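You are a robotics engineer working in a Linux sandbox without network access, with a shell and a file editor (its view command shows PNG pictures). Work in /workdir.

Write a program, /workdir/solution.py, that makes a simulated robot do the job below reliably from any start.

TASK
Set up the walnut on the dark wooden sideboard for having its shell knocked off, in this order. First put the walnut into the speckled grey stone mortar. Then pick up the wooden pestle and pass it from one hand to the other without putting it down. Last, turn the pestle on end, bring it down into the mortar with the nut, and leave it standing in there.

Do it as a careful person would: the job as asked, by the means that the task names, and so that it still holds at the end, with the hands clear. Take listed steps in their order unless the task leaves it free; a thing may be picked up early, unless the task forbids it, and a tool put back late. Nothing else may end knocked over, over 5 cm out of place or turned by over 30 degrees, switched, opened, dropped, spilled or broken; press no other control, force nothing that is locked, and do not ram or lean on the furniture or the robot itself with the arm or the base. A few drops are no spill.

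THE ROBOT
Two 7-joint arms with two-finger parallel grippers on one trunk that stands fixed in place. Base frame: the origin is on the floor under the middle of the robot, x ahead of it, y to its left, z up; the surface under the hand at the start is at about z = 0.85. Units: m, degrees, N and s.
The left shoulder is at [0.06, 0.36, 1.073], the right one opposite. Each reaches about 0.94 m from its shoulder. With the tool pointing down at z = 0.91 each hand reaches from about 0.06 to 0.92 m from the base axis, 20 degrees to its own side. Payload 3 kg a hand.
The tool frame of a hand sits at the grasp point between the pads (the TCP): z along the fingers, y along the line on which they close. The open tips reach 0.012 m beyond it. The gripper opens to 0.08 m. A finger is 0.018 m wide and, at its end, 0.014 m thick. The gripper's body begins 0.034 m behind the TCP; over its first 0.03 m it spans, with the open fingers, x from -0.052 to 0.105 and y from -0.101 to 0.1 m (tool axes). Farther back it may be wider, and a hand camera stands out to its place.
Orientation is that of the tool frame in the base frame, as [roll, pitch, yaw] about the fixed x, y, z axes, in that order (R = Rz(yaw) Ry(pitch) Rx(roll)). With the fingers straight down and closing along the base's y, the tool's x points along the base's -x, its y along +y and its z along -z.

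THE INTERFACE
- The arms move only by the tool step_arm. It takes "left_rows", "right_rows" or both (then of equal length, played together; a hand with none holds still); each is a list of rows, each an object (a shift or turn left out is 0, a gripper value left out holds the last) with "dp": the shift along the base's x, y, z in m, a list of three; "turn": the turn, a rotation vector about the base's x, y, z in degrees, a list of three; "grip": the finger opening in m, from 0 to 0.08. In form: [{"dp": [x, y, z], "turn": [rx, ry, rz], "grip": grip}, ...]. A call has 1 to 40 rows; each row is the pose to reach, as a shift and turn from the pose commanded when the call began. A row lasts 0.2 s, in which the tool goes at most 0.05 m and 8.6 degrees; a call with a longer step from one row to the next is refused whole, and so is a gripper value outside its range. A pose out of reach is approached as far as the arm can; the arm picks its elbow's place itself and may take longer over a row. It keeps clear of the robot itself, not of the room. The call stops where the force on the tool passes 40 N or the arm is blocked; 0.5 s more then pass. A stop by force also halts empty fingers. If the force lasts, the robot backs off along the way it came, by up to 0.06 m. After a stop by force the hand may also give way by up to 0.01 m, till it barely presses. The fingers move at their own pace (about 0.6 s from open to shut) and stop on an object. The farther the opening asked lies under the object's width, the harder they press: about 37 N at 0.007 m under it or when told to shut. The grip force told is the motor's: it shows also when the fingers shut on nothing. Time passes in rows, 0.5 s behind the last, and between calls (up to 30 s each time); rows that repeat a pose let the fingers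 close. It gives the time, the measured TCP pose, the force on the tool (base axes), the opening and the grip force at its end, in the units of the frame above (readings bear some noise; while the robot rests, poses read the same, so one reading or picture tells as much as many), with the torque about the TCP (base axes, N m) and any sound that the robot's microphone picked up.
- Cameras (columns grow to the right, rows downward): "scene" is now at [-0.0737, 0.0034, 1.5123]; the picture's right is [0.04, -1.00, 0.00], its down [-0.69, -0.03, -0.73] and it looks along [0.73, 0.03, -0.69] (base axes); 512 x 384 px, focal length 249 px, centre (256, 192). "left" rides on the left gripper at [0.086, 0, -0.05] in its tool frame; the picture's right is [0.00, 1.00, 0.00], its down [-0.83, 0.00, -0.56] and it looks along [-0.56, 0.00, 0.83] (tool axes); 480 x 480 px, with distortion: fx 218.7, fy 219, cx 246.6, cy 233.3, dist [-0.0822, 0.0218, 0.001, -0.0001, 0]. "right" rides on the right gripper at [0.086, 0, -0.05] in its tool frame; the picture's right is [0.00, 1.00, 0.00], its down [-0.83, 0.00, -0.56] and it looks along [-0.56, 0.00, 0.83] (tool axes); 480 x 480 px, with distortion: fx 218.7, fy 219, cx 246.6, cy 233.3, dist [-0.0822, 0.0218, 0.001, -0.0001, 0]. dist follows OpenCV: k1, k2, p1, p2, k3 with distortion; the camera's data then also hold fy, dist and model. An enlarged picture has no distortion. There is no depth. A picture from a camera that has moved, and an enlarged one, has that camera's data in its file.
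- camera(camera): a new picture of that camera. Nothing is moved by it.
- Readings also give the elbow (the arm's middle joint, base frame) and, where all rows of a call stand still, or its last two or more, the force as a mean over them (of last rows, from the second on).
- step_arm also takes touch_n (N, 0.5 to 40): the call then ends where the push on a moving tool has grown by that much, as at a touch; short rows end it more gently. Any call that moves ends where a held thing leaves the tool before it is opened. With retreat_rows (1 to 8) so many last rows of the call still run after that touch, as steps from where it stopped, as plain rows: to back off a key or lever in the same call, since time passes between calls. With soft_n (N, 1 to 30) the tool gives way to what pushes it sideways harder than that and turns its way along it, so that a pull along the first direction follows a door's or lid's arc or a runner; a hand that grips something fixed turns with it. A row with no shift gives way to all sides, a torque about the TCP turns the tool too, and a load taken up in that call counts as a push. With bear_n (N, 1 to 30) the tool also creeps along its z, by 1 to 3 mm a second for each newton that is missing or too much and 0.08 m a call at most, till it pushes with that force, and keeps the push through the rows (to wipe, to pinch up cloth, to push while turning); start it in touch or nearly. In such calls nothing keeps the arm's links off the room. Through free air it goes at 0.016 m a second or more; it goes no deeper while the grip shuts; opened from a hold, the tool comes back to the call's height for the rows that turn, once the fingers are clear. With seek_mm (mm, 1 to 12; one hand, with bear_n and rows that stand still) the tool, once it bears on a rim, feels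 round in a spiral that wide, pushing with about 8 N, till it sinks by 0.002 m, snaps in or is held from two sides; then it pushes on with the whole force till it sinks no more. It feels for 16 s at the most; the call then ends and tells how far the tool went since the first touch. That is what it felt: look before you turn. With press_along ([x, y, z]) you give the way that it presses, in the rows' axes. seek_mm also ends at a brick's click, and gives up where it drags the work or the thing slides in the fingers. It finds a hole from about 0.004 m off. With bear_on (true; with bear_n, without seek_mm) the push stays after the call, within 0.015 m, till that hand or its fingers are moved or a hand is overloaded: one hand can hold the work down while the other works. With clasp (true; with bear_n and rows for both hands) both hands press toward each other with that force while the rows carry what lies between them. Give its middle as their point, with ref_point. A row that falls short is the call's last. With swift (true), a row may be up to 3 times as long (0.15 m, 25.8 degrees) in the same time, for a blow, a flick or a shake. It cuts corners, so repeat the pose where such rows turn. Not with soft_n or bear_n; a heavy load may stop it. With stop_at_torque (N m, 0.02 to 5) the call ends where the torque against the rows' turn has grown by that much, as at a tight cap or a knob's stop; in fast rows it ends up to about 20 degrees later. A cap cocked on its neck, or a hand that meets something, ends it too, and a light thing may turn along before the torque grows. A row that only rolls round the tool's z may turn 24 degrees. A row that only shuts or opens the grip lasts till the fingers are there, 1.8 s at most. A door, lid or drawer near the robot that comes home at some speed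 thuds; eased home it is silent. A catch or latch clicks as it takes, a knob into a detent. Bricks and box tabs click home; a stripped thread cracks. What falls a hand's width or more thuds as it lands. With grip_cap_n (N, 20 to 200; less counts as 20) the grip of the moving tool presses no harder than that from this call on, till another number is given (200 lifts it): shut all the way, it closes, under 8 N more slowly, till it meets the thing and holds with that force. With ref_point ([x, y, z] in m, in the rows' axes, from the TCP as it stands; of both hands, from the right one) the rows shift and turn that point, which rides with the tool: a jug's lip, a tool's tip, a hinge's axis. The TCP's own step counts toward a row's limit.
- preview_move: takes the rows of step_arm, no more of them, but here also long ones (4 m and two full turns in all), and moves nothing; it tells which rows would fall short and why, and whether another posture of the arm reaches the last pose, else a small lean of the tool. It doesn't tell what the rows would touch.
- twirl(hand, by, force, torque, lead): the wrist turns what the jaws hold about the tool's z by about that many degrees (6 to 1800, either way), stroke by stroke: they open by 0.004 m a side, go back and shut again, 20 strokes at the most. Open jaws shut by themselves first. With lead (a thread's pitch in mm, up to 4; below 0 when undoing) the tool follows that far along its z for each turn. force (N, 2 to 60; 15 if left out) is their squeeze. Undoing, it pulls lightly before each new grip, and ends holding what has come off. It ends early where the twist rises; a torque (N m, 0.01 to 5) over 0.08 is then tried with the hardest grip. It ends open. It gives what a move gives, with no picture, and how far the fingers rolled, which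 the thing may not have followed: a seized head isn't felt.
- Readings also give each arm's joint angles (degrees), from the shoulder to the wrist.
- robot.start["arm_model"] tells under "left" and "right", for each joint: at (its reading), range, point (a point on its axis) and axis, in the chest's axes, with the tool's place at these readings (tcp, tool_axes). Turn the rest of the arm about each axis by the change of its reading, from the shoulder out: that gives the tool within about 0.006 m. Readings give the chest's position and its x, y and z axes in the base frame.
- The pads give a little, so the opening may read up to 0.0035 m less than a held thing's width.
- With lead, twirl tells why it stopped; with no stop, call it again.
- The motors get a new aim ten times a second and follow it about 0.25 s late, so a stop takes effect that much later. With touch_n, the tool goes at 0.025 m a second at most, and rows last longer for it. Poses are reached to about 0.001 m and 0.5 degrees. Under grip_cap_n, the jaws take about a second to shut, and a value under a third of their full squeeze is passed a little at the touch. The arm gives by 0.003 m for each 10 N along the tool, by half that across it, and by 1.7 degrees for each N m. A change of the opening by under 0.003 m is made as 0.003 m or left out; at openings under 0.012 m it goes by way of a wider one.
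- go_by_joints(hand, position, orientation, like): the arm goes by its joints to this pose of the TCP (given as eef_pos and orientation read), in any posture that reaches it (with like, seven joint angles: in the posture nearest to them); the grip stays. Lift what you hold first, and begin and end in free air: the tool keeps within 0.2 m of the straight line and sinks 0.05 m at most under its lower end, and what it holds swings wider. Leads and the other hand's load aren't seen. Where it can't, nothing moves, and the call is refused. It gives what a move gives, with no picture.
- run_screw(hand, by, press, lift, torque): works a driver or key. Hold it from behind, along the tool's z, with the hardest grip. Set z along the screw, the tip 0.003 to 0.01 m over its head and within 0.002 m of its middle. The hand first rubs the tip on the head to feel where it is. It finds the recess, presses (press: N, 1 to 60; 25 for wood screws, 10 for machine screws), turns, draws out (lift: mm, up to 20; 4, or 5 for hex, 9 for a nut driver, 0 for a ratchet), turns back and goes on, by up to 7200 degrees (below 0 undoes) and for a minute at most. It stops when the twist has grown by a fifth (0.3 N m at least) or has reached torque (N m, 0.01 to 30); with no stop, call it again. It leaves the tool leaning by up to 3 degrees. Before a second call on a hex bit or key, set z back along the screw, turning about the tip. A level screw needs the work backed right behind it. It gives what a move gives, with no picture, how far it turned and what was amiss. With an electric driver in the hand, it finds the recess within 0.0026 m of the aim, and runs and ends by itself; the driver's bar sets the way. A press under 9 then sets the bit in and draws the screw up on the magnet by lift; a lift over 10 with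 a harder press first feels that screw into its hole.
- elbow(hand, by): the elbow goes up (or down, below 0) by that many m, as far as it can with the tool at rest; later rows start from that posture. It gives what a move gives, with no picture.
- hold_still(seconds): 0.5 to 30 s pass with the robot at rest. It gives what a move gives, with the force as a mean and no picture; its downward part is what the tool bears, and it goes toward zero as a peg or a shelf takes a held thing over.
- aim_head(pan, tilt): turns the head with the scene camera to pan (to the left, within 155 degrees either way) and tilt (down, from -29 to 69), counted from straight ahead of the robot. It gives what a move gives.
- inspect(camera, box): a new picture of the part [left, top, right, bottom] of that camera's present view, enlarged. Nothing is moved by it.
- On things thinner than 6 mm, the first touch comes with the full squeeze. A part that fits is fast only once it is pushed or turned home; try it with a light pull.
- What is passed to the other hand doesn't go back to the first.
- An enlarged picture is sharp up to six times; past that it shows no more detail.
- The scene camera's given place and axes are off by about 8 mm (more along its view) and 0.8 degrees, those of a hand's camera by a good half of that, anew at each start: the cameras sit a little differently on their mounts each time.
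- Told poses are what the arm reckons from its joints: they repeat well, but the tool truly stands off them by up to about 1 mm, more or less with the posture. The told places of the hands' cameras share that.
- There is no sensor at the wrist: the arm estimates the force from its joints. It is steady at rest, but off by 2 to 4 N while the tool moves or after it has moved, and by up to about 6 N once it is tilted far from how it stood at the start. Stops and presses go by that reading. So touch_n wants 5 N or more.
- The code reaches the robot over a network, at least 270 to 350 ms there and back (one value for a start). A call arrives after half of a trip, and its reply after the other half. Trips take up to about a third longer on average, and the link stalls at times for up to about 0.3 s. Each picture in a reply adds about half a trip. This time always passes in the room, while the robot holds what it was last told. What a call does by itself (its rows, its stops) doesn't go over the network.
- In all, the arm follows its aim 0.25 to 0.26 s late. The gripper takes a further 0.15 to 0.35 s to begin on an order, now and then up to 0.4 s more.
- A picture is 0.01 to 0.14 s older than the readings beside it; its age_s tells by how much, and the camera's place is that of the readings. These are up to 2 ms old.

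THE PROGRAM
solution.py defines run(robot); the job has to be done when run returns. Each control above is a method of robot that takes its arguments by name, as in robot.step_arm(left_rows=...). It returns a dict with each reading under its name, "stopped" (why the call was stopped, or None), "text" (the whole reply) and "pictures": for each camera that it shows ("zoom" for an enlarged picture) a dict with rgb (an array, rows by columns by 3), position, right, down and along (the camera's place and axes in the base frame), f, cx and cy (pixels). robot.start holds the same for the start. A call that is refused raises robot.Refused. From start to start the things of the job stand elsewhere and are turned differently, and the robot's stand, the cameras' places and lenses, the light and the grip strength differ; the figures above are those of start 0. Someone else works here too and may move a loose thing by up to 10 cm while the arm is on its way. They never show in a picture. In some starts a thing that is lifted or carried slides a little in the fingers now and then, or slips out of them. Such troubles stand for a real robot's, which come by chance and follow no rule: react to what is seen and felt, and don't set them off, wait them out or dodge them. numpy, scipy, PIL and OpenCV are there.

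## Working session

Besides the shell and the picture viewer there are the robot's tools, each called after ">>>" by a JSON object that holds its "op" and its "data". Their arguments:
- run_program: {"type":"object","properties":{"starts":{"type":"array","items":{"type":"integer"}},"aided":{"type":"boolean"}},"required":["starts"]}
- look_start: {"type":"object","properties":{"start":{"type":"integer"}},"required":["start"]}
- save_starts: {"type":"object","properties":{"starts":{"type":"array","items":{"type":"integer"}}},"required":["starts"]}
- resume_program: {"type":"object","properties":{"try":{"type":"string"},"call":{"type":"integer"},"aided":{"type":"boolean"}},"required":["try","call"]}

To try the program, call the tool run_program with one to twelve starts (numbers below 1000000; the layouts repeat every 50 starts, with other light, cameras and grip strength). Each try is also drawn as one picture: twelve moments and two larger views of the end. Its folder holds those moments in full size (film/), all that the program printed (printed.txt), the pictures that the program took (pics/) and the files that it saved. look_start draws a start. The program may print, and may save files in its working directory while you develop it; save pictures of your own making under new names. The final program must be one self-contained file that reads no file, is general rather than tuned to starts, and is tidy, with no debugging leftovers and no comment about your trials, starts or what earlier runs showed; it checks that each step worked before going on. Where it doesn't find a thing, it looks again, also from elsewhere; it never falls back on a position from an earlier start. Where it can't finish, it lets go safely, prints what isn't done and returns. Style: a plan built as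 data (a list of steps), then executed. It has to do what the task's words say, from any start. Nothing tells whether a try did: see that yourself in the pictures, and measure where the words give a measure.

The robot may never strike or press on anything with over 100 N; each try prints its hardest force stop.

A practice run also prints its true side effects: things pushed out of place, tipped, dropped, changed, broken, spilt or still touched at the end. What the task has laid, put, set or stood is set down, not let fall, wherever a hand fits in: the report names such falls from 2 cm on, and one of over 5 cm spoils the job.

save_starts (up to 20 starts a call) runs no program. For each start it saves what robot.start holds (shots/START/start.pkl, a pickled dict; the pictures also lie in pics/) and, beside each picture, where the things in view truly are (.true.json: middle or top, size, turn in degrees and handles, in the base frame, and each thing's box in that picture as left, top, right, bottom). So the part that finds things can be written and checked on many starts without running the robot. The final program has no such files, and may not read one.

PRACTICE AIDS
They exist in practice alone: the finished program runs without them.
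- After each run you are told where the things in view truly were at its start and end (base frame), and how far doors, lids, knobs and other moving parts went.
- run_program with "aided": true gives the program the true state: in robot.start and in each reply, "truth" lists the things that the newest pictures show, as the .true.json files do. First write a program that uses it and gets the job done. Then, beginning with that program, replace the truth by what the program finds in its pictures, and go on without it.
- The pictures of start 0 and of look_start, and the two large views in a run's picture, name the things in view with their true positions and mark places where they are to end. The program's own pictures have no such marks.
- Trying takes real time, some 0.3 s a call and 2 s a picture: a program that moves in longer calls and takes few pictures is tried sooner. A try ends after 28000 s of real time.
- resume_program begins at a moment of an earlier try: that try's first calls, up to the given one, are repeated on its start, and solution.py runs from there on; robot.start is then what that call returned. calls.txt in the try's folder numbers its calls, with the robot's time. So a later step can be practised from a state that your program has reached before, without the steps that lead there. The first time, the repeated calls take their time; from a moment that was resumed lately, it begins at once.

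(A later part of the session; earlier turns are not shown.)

```bash
cd /workdir && sed -n 1030,1400p solution.py
```

```text
# Places to look from; the first two go together and show the whole sideboard.
LOOKOUTS = [("left", facing((0.44, 0.25, TOP + 0.35), -4, 8)),
            ("right", facing((0.44, -0.16, TOP + 0.35), 20, 8)),
            ("right", facing((0.64, -0.16, TOP + 0.33), 0, 28)),
            ("left", facing((0.64, 0.12, TOP + 0.33), 0, 28)),
            ("left", facing((0.6, 0.22, TOP + 0.27), -75, 12)),
            ("right", facing((0.6, -0.22, TOP + 0.27), 75, 12)),
            ("right", facing((0.42, 0.0, TOP + 0.27), 10, 0)),
            ("left", facing((0.44, 0.37, TOP + 0.35), 0, 8))]
HEAD, WAIST = 0.05, -0.044      # where along the pestle the giving and the taking hand grip it
MORTAR_LEEWAY = 0.045           # how far from its place the mortar may be left
UNSURE = 100                    # the cost of a move that doesn't yet lead to a grip
MOST_LEAN = 25                  # a pestle that leans more than this in the mortar is stood anew

# Ways to hold things, each with a cost: the less, the better.
WALNUT_HOLDS = [(abs(lean) / 40 + 60 * abs(aside), held(180 + lean, 0, depth, aside))
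                for (lean, depth), aside in product(((0, 0.001), (10, 0.001), (-10, 0.001), (20, 0.002), (-20, 0.002),
                                                     (30, 0.003), (-30, 0.002), (-42, 0.002), (35, 0.007)),
                                                    (0, 0.012, -0.012))]
HEAD_HOLDS = [(cost, held(slant, HEAD, -0.001)) for cost, slant in
              ((0, 90), (0.3, 102), (0.5, 78), (1, 113), (1.3, 66), (1.5, -112), (2, -122))]
SLIDE_HOLDS = [(abs(abs(slant) - 90) / 30, held(slant, along, 0.004))
               for along, slant in product((HEAD, 0.01, WAIST), (90, -90, 113, -113, 67, -67, 55, -125))]
RAKE_HOLDS = [(3, hold) for hold in raked(-0.018, 0.0245, 0.001) + raked(0.025, 0.03, 0.001)]
HOOK_HOLDS = [(4, hold) for hold in raked(-0.09, 0.0255, 0.007) + raked(0.087, 0.03, 0.001)]    # one finger pushes
RIM_HOLDS = [(0, held(180, 0.033, 0, side * (RIM_INNER + RIM_OUTER) / 2)) for side in (1, -1)]
OPENING = {"walnut": 0.07, "pestle": 0.056, "mortar": 0.04}


class Job:
    """The two hands, the room and the steps that PLAN strings together."""

    def __init__(self, robot):
        self.robot, self.room, self.readings = robot, Room(), dict(robot.start)
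        self.hands = {side: Hand(robot, self.readings, self.room, side) for side in ("left", "right")}
        self.hands["left"].other, self.hands["right"].other = self.hands["right"], self.hands["left"]
        self.sharpness = dict.fromkeys(PROFILE, 0)      # how well each thing was seen
        self.mortar_home = None                         # where the mortar stood, if it has been slid aside
        self.nut_error = 1e-6 * X                       # where the nut in the mortar was felt, from where it is seen
        self.taker = None                               # the hand that the pestle is passed to
        self.passed = False                             # whether that hand has held the pestle on its own

    def holder(self, name):
        return next((hand for hand in self.hands.values() if hand.load == name), None)

    def wait(self, seconds):
        self.readings.update(self.robot.hold_still(seconds=seconds))

    # Looking

    def note(self, view):
        """Enter what a view shows into the room, unless it was seen better before; gives the names."""
        things = self.room.things
        names = [name for name in PROFILE if not self.holder(name) and not self.room.in_mortar(name)]
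        seen = set()
        for name, (thing, quality) in find_things(view, self.room.board, names).items():
            sharpness = view.scale(thing.centre) * quality ** 4
            if name in things and apart(thing, things[name]) > 0.02:
                faint = quality < 0.7 and sharpness < self.sharpness[name]
                far = length(thing.centre - things[name].centre) > 0.12
                if faint or far or not view.shows(beads(things[name], 0.01)).any():
                    continue
                del things[name]
            if name not in things or sharpness > 0.7 * self.sharpness[name]:
                things[name], self.sharpness[name] = thing, sharpness
            seen.add(name)
        return seen

    def look_into_mortar(self, views, name):
        """Whether the views show this thing in the mortar; if so, its place is entered."""
        find = find_nut_in_mortar if name == "walnut" else find_pestle_in_mortar
        thing = find(views, self.room.things["mortar"])
        if thing:
            self.room.things[name] = thing
        return thing is not None

    def peer(self):
        """A view down into the mortar, as steep as can be; or None."""
        mortar = self.room.things["mortar"].centre
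        poses = [facing(at_height(mortar + beyond * X, TOP + height), heading, lean) for heading, (beyond, lean), height
                 in product(range(-60, 61, 30), ((0.04, 0), (0, 0), (-0.02, 10), (-0.04, 20)), (0.24, 0.3))]
        ways = [Option(angle_between(pose.p + pose.R @ CAMERA - mortar, Z) / 8, None, None, [pose]) for pose in poses]
        first, second = sorted(self.hands.values(), key=Hand.is_parked)
        way = first.choose(ways, 0.08) or second.choose(ways, 0.08)
        if way is None:
            return None
        way.hand.other.park()
        way.hand.travel(way.poses[0], 0.08)
        view = way.hand.look()
        self.note(view)
        return view

    def post_watch(self, hand, other):
        """Let a free hand see the mortar from the side, clear of the other arm as it is and in this posture."""
        target = at_height(self.room.things["mortar"].centre, RIM + 0.04)
        ways = []
        for heading, lean, distance in product((25, 45, 65, 85, 105), (10, 24, 37), (0.32, 0.39, 0.46, 0.53)):
            pose = looking_at(target, -heading * hand.outward, lean, distance)
            way = Option(8 * distance + abs(pose.R[:, 1] @ other.tool.R[:, 1]) + (lean > 30), None, None, [pose])
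            if hand.rehearse(way, 0.08, (), hand.other.posture, 0.035):
                ways.append(way)
        way = hand.choose(ways, 0.08, other=other, routed=True, least_space=0.035)
        if way:
            hand.travel(way.poses[0], 0.08)
        else:
            hand.park()

    def watch(self, hand):
        """The view of the mortar from the side, past the other hand."""
        view = hand.look()
        view.hands.append((hand.other.pose, hand.other.opening))
        return register(view, self.room.things["mortar"], self.room.board)

    def search(self, *names):
        """Look from one place after another, and into the mortar, till all these things are found."""
        def missing():
            return [name for name in names if name not in self.room.things]
        nearest_first = sorted(LOOKOUTS[:2], key=lambda lookout: self.hands[lookout[0]].is_parked())
        for number, (side, pose) in enumerate(nearest_first + LOOKOUTS[2:]):
            hand = self.hands[side]
            if missing() and not hand.other.load:
                hand.other.park()
                if hand.route(pose, 0.08):
                    hand.travel(pose, None if hand.load else 0.08)
                    self.note(hand.look())
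            if number % 4 == 1 and missing() and "mortar" in self.room.things:
                view = self.peer()
                for name in missing() if view else ():
                    self.look_into_mortar([view], name)
        if missing():
            raise Impasse(f"the {missing()[0]} is not to be seen")

    def sight(self, views, name, leeway):
        """Find a thing again in new views, and check that it is still about where it was."""
        before = self.room.things[name]
        seen = name in self.note(views[-1])
        if self.room.in_mortar(name):
            seen = self.look_into_mortar(views, name)
        else:
            for count in range(len(views), 0, -1):
                thing, quality = fit(views[:count], name, self.room.things[name], resting(name), 0.01, self.room.board)
                if quality > 0.5:
                    self.room.things[name], seen = thing, True
                    break
        if not seen:
            del self.room.things[name]
            raise Setback(f"the {name} is no longer where it was")
        thing = self.room.things[name]
        if apart(thing, before) > leeway:
            raise Setback(f"the {name} is {100 * length(thing.centre - before.centre):.0f} cm from where it was")
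        return thing

    def survey(self):
        """Find the sideboard and the things on it."""
        views = []
        inner_first = sorted(LOOKOUTS[:2], key=lambda lookout: abs(self.hands[lookout[0]].pose.p[1]))
        for side, pose in inner_first + LOOKOUTS[:1:-1]:
            if len(views) >= 2:
                self.hands[side].other.park()
            self.hands[side].travel(pose, 0.08)
            views.append(self.hands[side].look())
            self.room.board = find_board(views) if len(views) >= 2 else None
            if self.room.board:
                break
        else:
            raise Impasse("the sideboard is not to be seen")
        for view in views:
            self.note(view)
        self.search("mortar", "walnut", "pestle")

    # Ways to grip, to slide and to put down

    @staticmethod
    def grips(thing, holds, every=15):
        """Options to get at a thing with these holds, from all sides but below."""
        for (cost, hold), across in product(holds, around(thing.axis, every)):
            pose = pose_for(hold, thing, across)
            if pose.R[2, 2] < -0.3:
                yield Option(cost + 3 * abs(pose.R[2, 1]), hold, across, [hover(pose), pose])

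    def ways_into_mortar(self, start):
        """Options to bring the walnut from this place to beside the mortar, over it and as low into it as can be."""
        mortar = self.room.things["mortar"]
        for lean, heading in product((0, -6, 6, -12, 12, -18, 18), range(0, 360, 15)):
            pose = reach_into(mortar, facing(mortar.centre, heading, lean).R, 0.04)
            above = backed(pose, RIM + 0.036 - pose.p[2])
            for cost, side in ((0, unit(flat(start - mortar.centre))), (0.3, -X)):
                yield Option(cost + abs(lean) / 6, None, None, [shifted(above, 0.075 * side), above, pose])

    def ways_to_stand(self, hold):
        """Options to stand the pestle in the mortar when it is held like this."""
        standing = Thing(at_height(self.room.things["mortar"].centre, FLOOR + 0.074), -Z)
        for across in around(Z, 10):
            pose = pose_for(hold, standing, across)
            ahead = unit(flat(pose.R[:, 2]))
            if ahead[0] > 0:
                yield Option(1 - ahead[0], hold, across,
                             [shifted(pose, rise * Z + advance * ahead)
                              for rise, advance in ((0.085, -0.08), (0.08, 0.012), (0, 0.02), (0, -0.02))])

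    def waist_holds(self, hand, sides=(-1,)):
        """Holds at the pestle's waist with which this hand can stand it in the mortar.

        On side -1 its head points away from the camera, which then sees down into the mortar.
        """
        holds, slants = [], ((0, 35, 0.002), (0.6, 48, 0.002), (2, 62, 0.003), (4, 74, 0.002))
        for side, (cost, slant, depth) in product(sides, slants):
            way = hand.choose(self.ways_to_stand(held(side * slant, WAIST, depth)), 0.05, ("pestle", "walnut"))
            if way:
                holds.append((cost + way.cost + side + 1, way.hold))
        return holds

    def close_in(self, grip, name):
        """Bring the open fingers to a thing, looking at it again on the way."""
        hand = grip.hand

        def advance(thing, distance):
            goal = pose_for(grip.hold, thing, grip.across)
            if not hand.rehearse(grip._replace(poses=[goal]), OPENING[name], [name], hand.other.posture, -0.003):
                raise Setback(f"the way to the {name} is not free")
            hand.edge_in(backed(goal, distance))
        hand.other.park()
        hand.travel(grip.poses[0], OPENING[name], grip.poses[1:])
        far = hand.look()
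        thing = self.sight([far], name, 0.025)
        advance(thing, 0.045)
        if not self.room.in_mortar(name):       # from close by, the mortar's inside is hidden
            near = hand.look()
            thing, _ = fit([far, near], name, self.sight([near], name, 0.01), resting(name), board=self.room.board)
        advance(thing, 0)

    def take(self, grip, name):
        """Grip a thing; from a narrow place, draw it out the way that the hand came."""
        hand = grip.hand
        self.close_in(grip, name)
        inside = self.room.in_mortar(name)
        hand.shut_on(name, grip.hold)
        if inside:
            hand.way_out = [shifted(hand.pose, 0.09 * Z)]
        elif min(hand.clearances([hand.posture], hand.opening, (), hand.other.posture)) > 0.015:
            hand.way_out = []
        hand.back_out()

    def shift(self, way, name):
        """Slide a thing over the top: in the fingers, or with a rake's hold before them."""
        hand = way.hand
        self.close_in(way, name)
        if name == "mortar":
            self.mortar_home = self.mortar_home or self.room.things[name]
        try:
            if abs(way.hold.axis[1]) < 0.7:
                hand.shut_on(name, way.hold)
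            hand.feel([shifted(way.poses[-1], hand.pose.p - way.poses[1].p)], 25 if name == "mortar" else 12)
        finally:
            hand.open(OPENING[name])
            hand.way_out = [hover(hand.pose)]
            self.room.things[name] = Thing(at_height(to_base(hand.pose, way.hold).centre, MIDDLE[name]),
                                           Z if name == "mortar" else hand.pose.R @ way.hold.axis)
        hand.back_out()
        self.sight([hand.look()], name, np.inf)

    def way_to_slide_mortar(self, shift):
        """The best option to slide the mortar by its rim, or None; it follows best when drawn or pushed straight."""
        ways = [way._replace(cost=3 * length(np.cross(way.across, unit(shift))),
                             poses=way.poses + [shifted(way.poses[1], shift)])
                for way in self.grips(self.room.things["mortar"], RIM_HOLDS)]
        return cheapest(hand.choose(ways, OPENING["mortar"], ["mortar"]) for hand in self.hands.values())

    def make_room(self, name, enough, leeway=np.inf):
        """Slide the mortar away from a thing by as little as is enough; tells whether it did."""
        things, board = self.room.things, self.room.board
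        mortar, home = things["mortar"], self.mortar_home or things["mortar"]
        moving = {"mortar": mortar, **{other: things[other] for other in things if self.room.in_mortar(other)}}

        def moved(shift):
            return {other: Thing(thing.centre + shift, thing.axis) for other, thing in moving.items()}
        away = unit(flat(mortar.centre - things[name].centre))
        for distance, angle in product((0.04, 0.08, 0.12), (0, 30, -30, 60, -60, 90, -90)):
            shift = distance * turn(Z, angle) @ away
            track = at_height(mortar.centre + np.outer((0.5, 1), shift), TOP + 0.02)
            space = min(self.room.distance(track, moving).min() - 0.005, board.inset(track).min())
            things.update(moved(shift))
            helps = space > RIM_OUTER and apart(things["mortar"], home) < leeway and enough()
            things.update(moving)
            if helps and (way := self.way_to_slide_mortar(shift)):
                self.shift(way, "mortar")
                things.update(moved(things["mortar"].centre - mortar.centre))
                return True
        return False

    def restore_mortar(self):
        for _ in range(3 if self.mortar_home else 0):
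            self.search("mortar")
            shift = self.mortar_home.centre - self.room.things["mortar"].centre
            if length(shift) < 0.02:
                return
            if way := self.way_to_slide_mortar(shift):
                self.shift(way, "mortar")

    def set_down(self, hand):
        """Lay what the hand carries on a free spot that both hands reach."""
        name, spots = hand.load, self.room.top_points()
        space = np.minimum(self.room.distance(spots + 0.015 * Z), self.room.board.inset(spots))
        merit = np.minimum(space, BULK[name][0] + 0.06) - 0.1 * length(flat(spots) - 0.55 * X)
        spot = at_height(spots[np.argmax(merit)], MIDDLE[name] + 0.003)
        # A hold that leaves no room under the hand lays the pestle's head down and keeps its handle a little up.
        lying = [(0, Thing(spot, Z))] if name == "walnut" else [
            (20 * dip, Thing(spot + 0.06 * dip * Z, unit(axis - dip * Z)))
            for axis, dip in product(around(Z, 30), (0, 0.15, 0.3))]
        ways = [way for cost, thing in lying for way in self.grips(thing, [(cost, hand.hold)], 30)]
        way = hand.choose(ways, OPENING[name], other=hand.other.posture, routed=True)
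        if way is None:
            raise Setback(f"there is no place to put the {name} down")
        above, goal = way.poses
        hand.travel(above, then=[goal])
        hand.way_out = [above]
        hand.feel([goal, shifted(goal, -0.004 * Z)], 6)
        self.room.things[name] = to_base(hand.pose, hand.hold)
        hand.open(OPENING[name])
        hand.back_out()

    # The walnut

    def walnut_grip(self, least_space):
        """The best grip on the walnut, with a hand that can also reach into the mortar if there is one."""
        grips, choices = list(self.grips(self.room.things["walnut"], WALNUT_HOLDS, 6)), []
        for hand in self.hands.values():
            grip = hand.choose(grips, OPENING["walnut"], ["walnut"], least_space=least_space)
            if grip:
                onward = hand.choose(self.ways_into_mortar(grip.poses[0].p), 0.04, ["mortar"])
                choices.append(grip._replace(cost=grip.cost + (onward.cost if onward else 8)))
        return cheapest(choices)

    def grip_walnut(self):
        self.search("mortar", "walnut")
        if self.room.in_mortar("walnut"):
            return
        grip = self.walnut_grip(0.006)
        if not grip:
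            self.make_room("walnut", lambda: self.walnut_grip(0.01))
        for least_space in (0.006, 0.002, -0.002):      # the hand feels its way in, so a tight fit may be tried
            grip = grip or self.walnut_grip(least_space)
        if not grip:
            self.room.things.clear()
            raise Impasse("neither hand can get at the walnut")
        self.take(grip, "walnut")

    def put_walnut(self):
        hand = self.holder("walnut")
        if hand is None:
            return
        self.search("mortar")
        hand.other.park()
        way = hand.choose(self.ways_into_mortar(hand.pose.p), 0.04, ["mortar"], routed=True)
        if way is None:
            self.set_down(hand)
            raise Setback(f"the {hand.side} hand doesn't reach into the mortar")
        hand.travel(way.poses[0], then=way.poses[1:])
        before = self.room.things["mortar"]
        mortar = self.sight([hand.past_load(hand.look())], "mortar", 0.015)
        above, goal = (shifted(pose, mortar.centre - before.centre) for pose in way.poses[1:])
        hand.way_out = [above]
        hand.glide(above, backed(goal, 0.022))
        hand.edge_in(goal)
        # Off the middle, the nut leaves room for the pestle.
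        hand.feel([shifted(goal, np.copysign(0.009, goal.R[0, 0]) * flat(goal.R[:, 0]))], 5)
        hand.open(hand.opening + 0.006)
        self.wait(0.5)
        hand.back_out()
```

```bash
cd /workdir && sed -n 1400,1660p solution.py
```

```text
    def check_walnut(self):
        self.search("mortar")
        self.room.things.pop("walnut", None)
        view = self.peer()
        if not (view and self.look_into_mortar([view], "walnut")):
            raise Setback("the walnut is not to be seen in the mortar")

    # The pestle

    def best_grip(self, pestle, holds):
        return cheapest(hand.choose(self.grips(pestle, holds[hand]), OPENING["pestle"], ["pestle"]) for hand in holds)

    def shift_cost(self, pestle, target, holds):
        """Low if the pestle can be gripped at the target, over UNSURE if it only has more room there, else None."""
        ends = beads(pestle, 0.06), beads(target, 0.06)
        spaces = np.array([self.room.distance(points, ["pestle"]) for points in np.linspace(*ends, 5)])
        if spaces.min() < min(spaces[0].min() - 0.002, 0.035) or self.room.board.inset(ends[1], wall=1).min() < 0.035:
            return None
        if grip := self.best_grip(target, holds):
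            return grip.cost + 5 * apart(pestle, target)
        before, *_, after = spaces.min(1) + spaces.mean(1)
        return UNSURE + 50 * (1 - after) if after > before + 0.005 else None

    def ways_to_shift(self, pestle, holds):
        """Options to slide or rake the pestle over the top, or to hook one of its ends round the other."""
        slides, rakes, hooks = (list(self.grips(pestle, *kind))
                                for kind in ((SLIDE_HOLDS, 180), (RAKE_HOLDS, 5), (HOOK_HOLDS, 5)))

        def pushing(ways, shift):
            return [way for way in ways if way.poses[1].R[2, 2] < -0.75
                    and angle_between(flat(way.across * way.hold.centre[0]), shift) < 30]

        def stroke(way, cost, end):
            return way._replace(cost=cost + way.cost, poses=way.poses + path(way.poses[1], end, 0.06))
        for bearing, distance, angle in product(range(0, 360, 45), (0.035, 0.08), (0, -50, 50)):
            shift, twist = distance * turn(Z, bearing) @ unit(flat(pestle.axis)), turn(Z, angle)
            target = Thing(pestle.centre + shift, twist @ pestle.axis)
            if cost := self.shift_cost(pestle, target, holds):
                for way in slides + ([] if angle else pushing(rakes, shift)):
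                    yield stroke(way, cost, pose_for(way.hold, target, twist @ way.across))
        for half, angle in product((0.057 * pestle.axis, -0.057 * pestle.axis), (-45, -25, 25, 45)):
            shift, twist = turn(Z, angle) @ half - half, turn(Z, angle)
            if cost := self.shift_cost(pestle, Thing(pestle.centre + shift, twist @ pestle.axis), holds):
                for way in pushing(hooks, shift):
                    if (way.poses[1].p - pestle.centre) @ half > 0:
                        yield stroke(way, cost, shifted(way.poses[1], 2 * shift))

    def fetch_pestle(self, holds):
        """Grip the pestle with one of these hands and holds, if need be after moving it into the open."""
        def best_grip():
            return self.best_grip(self.room.things["pestle"], holds)

        def best_shift(most):
            ways = [way for way in self.ways_to_shift(self.room.things["pestle"], holds) if way.cost < most]
            return cheapest(hand.choose(ways, OPENING["pestle"], ["pestle"]) for hand in holds)
        for moves_left in range(4, -1, -1):
            if grip := best_grip():
                self.take(grip, "pestle")
                return True
            if not moves_left or self.room.in_mortar("pestle"):
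                break
            shift = best_shift(np.inf)
            sure = shift and shift.cost < UNSURE
            if not sure and self.make_room("pestle", lambda: best_grip() or best_shift(UNSURE), MORTAR_LEEWAY):
                continue
            if not shift:
                break
            self.shift(shift, "pestle")
        return False

    def grip_pestle(self):
        """Once the pestle has been passed on, the hand that took it picks it up again if it can."""
        self.search("mortar", "pestle")
        if self.passed:
            inside, taker = self.room.in_mortar("pestle"), self.taker
            sides = (-1, 1) if inside else (-1,)
            if self.room.lean() <= MOST_LEAN or self.fetch_pestle({taker: self.waist_holds(taker, sides)}):
                return
            if inside:
                del self.room.things["pestle"]
                raise Impasse(f"the {taker.side} hand can't get at the pestle, which leans in the mortar")
        holds = {}
        for hand in [self.taker.other] if self.taker else self.hands.values():
            onward = min((cost for cost, _ in self.waist_holds(hand.other)), default=np.inf)
            holds[hand] = [(cost + onward, hold) for cost, hold in HEAD_HOLDS]
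        if not self.fetch_pestle(holds):
            del self.room.things["pestle"]
            raise Impasse("neither hand can get at the pestle")

    def measure_hold(self, hand, views):
        """See how the pestle lies in this hand."""
        pestle = find_held_pestle(views, hand.pose, hand.hold)
        if pestle is None:
            raise Setback(f"the pestle is not to be made out in the {hand.side} hand")
        hand.hold = to_tool(hand.pose, pestle)
        return pestle

    def ways_to_offer(self, giver, holds):
        """Options to hold the pestle out to the other hand, low over a free patch of the top."""
        for x, y, heading in product((0.47, 0.53, 0.59), (-0.14, -0.07, 0, 0.07, 0.14), (0, 20)):
            axis = turn(Z, -heading * giver.outward) @ Y * giver.outward
            below = beads(Thing(np.array([x, y, MIDDLE["pestle"]]), axis), 0.06)
            space = min(self.room.distance(below).min(), self.room.board.inset(below).min())
            for height in (0.1, 0.14, 0.19):
                pestle = Thing(np.array([x, y, TOP + height]), axis)
                ways = self.grips(pestle, [(3 * penalty(space, 0.12) + 10 * height, giver.hold)], 180)
                way = giver.choose([way._replace(poses=way.poses[1:]) for way in ways], OPENING["pestle"])
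                grip = way and giver.other.choose(self.grips(pestle, holds), 0.05, other=way.posture)
                if grip:
                    yield way._replace(cost=way.cost + grip.cost)

    def pass_pestle(self):
        giver = self.holder("pestle")
        if giver in (None, self.taker):
            return
        self.search("mortar")
        taker = giver.other
        taker.park()
        holds = self.waist_holds(taker)
        offer = giver.choose(self.ways_to_offer(giver, holds), OPENING["pestle"], routed=True)
        if offer:
            giver.travel(offer.poses[0])
        grips = self.grips(to_base(giver.pose, giver.hold), holds)
        grip = offer and taker.choose(grips, 0.05, other=giver.posture, routed=True)
        if grip is None:
            giver.missed.append(giver.pose)
            self.set_down(giver)
            raise Setback(f"the {taker.side} hand can't get at the pestle's handle")
        taker.travel(grip.poses[0], 0.05, grip.poses[1:])
        goal = pose_for(grip.hold, self.measure_hold(giver, [giver.look(), taker.look()]), grip.across)
        if not taker.rehearse(grip._replace(poses=[goal]), 0.05, (), giver.posture, 0):
            raise Setback("the way to the pestle's handle is not free")
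        taker.edge_in(backed(goal, 0.05), goal)
        taker.shut_on("pestle", grip.hold)
        self.taker, taker.way_out = taker, []
        giver.way_out = [shifted(backed(giver.pose, 0.05), 0.04 * giver.pose.R @ giver.hold.axis)]
        giver.open(OPENING["pestle"])
        giver.back_out()
        self.passed = True

    def lower_pestle(self, hand, across):
        """The head goes down beside the nut and follows the bowl inward, easing the nut aside."""
        middle = self.room.things["mortar"].centre
        away = flat(middle - self.room.things["walnut"].centre - self.nut_error)
        heights = np.array([-0.012, 0.002, 0.012, 0.028])
        asides = np.minimum([0.016, 0.016, 0.022, 0.026], max(0.04 - length(away), 0.016))

        def upright(aside, height):
            foot = at_height(middle + aside * unit(away), FLOOR + height)
            return pose_for(hand.hold, Thing(foot + 0.074 * Z, -Z), across)
        hand.way_out, height = [upright(0.01, 0.085)], 0.035
        hand.glide(upright(0.01, 0.08), upright(0.018, 0.043))
        for _ in range(4):
            levels = [height + 0.001, *heights[heights < height][::-1]]
            if not hand.feel([upright(np.interp(level, heights, asides), level) for level in levels], 6):
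                break
            height = hand.pose.p[2] - upright(0, 0).p[2]
            if height < 0.007:
                return
            if height > 0.026:      # at the nut's top: the nut lies nearer than it looked
                asides[-1] += 0.002
                self.nut_error += 0.002 * unit(away)
            else:
                asides -= 0.002
        raise Setback("the pestle has not met the mortar's floor")

    def stand_pestle(self):
        hand = self.holder("pestle")
        if hand is None:
            return
        self.search("mortar")
        ways, watcher = list(self.ways_to_stand(hand.hold)), hand.other
        way = hand.choose(ways, 0.05, ("mortar", "walnut"))
        if way is None:
            watcher.park()
            self.set_down(hand)
            raise Setback(f"the {hand.side} hand can't bring the pestle over the mortar")
        self.post_watch(watcher, way.posture)
        way = hand.choose(ways, 0.05, ("mortar", "walnut"), watcher.posture, routed=True) or way
        hand.travel(way.poses[0], then=way.poses[1:])
        if watcher.is_parked():
            self.post_watch(watcher, hand.posture)
        own, side = hand.look(), self.watch(watcher)
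        self.measure_hold(hand, [own, side])
        self.sight([hand.past_load(own), side], "mortar", 0.025)
        self.look_into_mortar([own], "walnut")
        self.lower_pestle(hand, way.across)
        self.room.things["pestle"] = to_base(hand.pose, hand.hold)
        hand.way_out = [backed(hand.pose, 0.09)]
        hand.open(hand.opening + 0.005)
        self.wait(1)
        hand.open(0.05)
        hand.back_out()

    def check_pestle(self):
        self.wait(1.5)
        if not self.look_into_mortar([self.taker.look(), self.watch(self.taker.other)], "pestle"):
            del self.room.things["pestle"]
            raise Setback("the pestle is not to be seen in the mortar")
        if self.room.lean() > MOST_LEAN:
            raise Impasse(f"the pestle leans by {self.room.lean():.0f} degrees")

    def clear_hands(self):
        for hand in self.hands.values():
            hand.park()

    def recover(self):
        """Bring both hands back into free air, and give what has fallen time to come to rest."""
        self.wait(0.5)
        for hand in self.hands.values():
            for action in (hand.check_load, hand.back_out):
                try:
                    action()
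                except (Setback, self.robot.Refused) as trouble:
                    print(f"While backing out: {trouble}.")

    def let_go(self):
        """Put down what is still held and draw back, as far as that can be done."""
        for hand in sorted(self.hands.values(), key=lambda hand: bool(hand.load)):
            try:
                if hand.load:
                    self.set_down(hand)
                hand.park()
            except (Setback, self.robot.Refused) as trouble:
                print(f"While letting go: {trouble}.")


Step = namedtuple("Step", "words action thing")
PLAN = [Step("find the things", Job.survey, None),
        Step("grip the walnut", Job.grip_walnut, "walnut"),
        Step("put the walnut into the mortar", Job.put_walnut, "walnut"),
        Step("slide the mortar back if it was moved", Job.restore_mortar, "walnut"),
        Step("see that the walnut lies in the mortar", Job.check_walnut, "walnut"),
        Step("grip the pestle", Job.grip_pestle, "pestle"),
        Step("lift the pestle and pass it to the other hand", Job.pass_pestle, "pestle"),
        Step("stand the pestle in the mortar", Job.stand_pestle, "pestle"),
        Step("see that the pestle stays standing", Job.check_pestle, "pestle"),
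        Step("take the hands clear", Job.clear_hands, None)]
MOST_SETBACKS = 23


def run(robot):
    """Work through the plan. After a setback, go on from gripping the thing, or from the next step if it is held."""
    job, number, setbacks = Job(robot), 0, 0
    while number < len(PLAN):
        step = PLAN[number]
        try:
            step.action(job)
            number += 1
        except (Setback, robot.Refused, ValueError, LookupError) as trouble:
            print(f"Setback at '{step.words}': {trouble}.")
            setbacks += 6 if isinstance(trouble, Impasse) else 1
            job.recover()
            if setbacks > MOST_SETBACKS:
                job.let_go()
                print("Not done: " + "; ".join(left.words for left in PLAN[number:]) + ".")
                return
            if step.thing:
                number = [other.thing for other in PLAN].index(step.thing) + bool(job.holder(step.thing))
    print("Done: the walnut is in the mortar, and the pestle has changed hands and stands in it.")
```

```bash
cd /workdir && cp solution.py sol_036.py
```

```text
(no output)
```

>>> {"op": "run_program", "data": {"starts": [117], "aided": false}}

```text
start 117: the program ran to its end; ended at 284 s after 107 calls; force stops 0; side effects: none; picture: runs/036_start117/film.png
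truly, at the start (base frame, m): walnut middle [0.737, -0.216, 0.865], turned -130.0 degrees; mortar middle [0.774, 0.007, 0.895], turned -34.0 degrees; boxwood pestle middle [0.589, -0.02, 0.866], turned 9.0 degrees; tone arm middle [0.59, 0.366, 0.969], turned to 0.0 degrees (shut 0.0, open 48.0); felt polishing block middle [0.536, -0.264, 0.872], turned -96.0 degrees; record player plug middle [0.865, 0.236, 0.97], turned -96.0 degrees; beeswax tin middle [0.558, -0.145, 0.865], turned -96.0 degrees; record player knob middle [0.407, 0.392, 0.896], turned to 0.0 degrees (shut 0.0, open 90.0); record player cord middle [0.833, 0.307, 0.87]; middle sideboard drawer middle [0.561, 0.216, 0.722], slid to 0.0 (shut 0.0, open 0.316)
truly, at the end (base frame, m): walnut middle [0.791, 0.016, 0.889], turned -123.0 degrees; mortar middle [0.774, 0.007, 0.895], turned -34.0 degrees; boxwood pestle middle [0.759, 0.001, 0.948], turned 41.0 degrees; mortar top [0.774, 0.007, 0.874], turned -34.0 degrees; record platter middle [0.605, 0.568, 0.945], turned to -0.0 degrees (shut 0.0, open 360.0); record player knob middle [0.407, 0.392, 0.896], turned to 0.0 degrees (shut 0.0, open 90.0); tone arm middle [0.59, 0.366, 0.969], turned to 0.0 degrees (shut 0.0, open 48.0); record player middle [0.601, 0.524, 0.904], turned -96.0 degrees; felt polishing block middle [0.536, -0.264, 0.872], turned -96.0 degrees
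truly, parts that move: tone arm turns from 0 (shut) to 48 (open) degrees: 0 at the start, 0 to 0 on the way, 0 at the end; record player knob turns from 0 (shut) to 90 (open) degrees: 0 at the start, 0 to 0 on the way, 0 at the end; middle sideboard drawer slides from 0 (shut) to 316 (open) mm: 0 at the start, 0 to 0 on the way, 0 at the end; record platter turns from 0 (shut) to 360 (open) degrees: -0 at the start, -0 to -0 on the way, -0 at the end; right sideboard drawer slides from 0 (shut) to 316 (open) mm: 0 at the start, 0 to 0 on the way, 0 at the end
Setback at 'grip the walnut': the walnut is 5 cm from where it was.
Setback at 'lift the pestle and pass it to the other hand': the pestle has left the left hand.
Setback at 'stand the pestle in the mortar': the pestle has left the right hand.
Done: the walnut is in the mortar, and the pestle has changed hands and stands in it.
```

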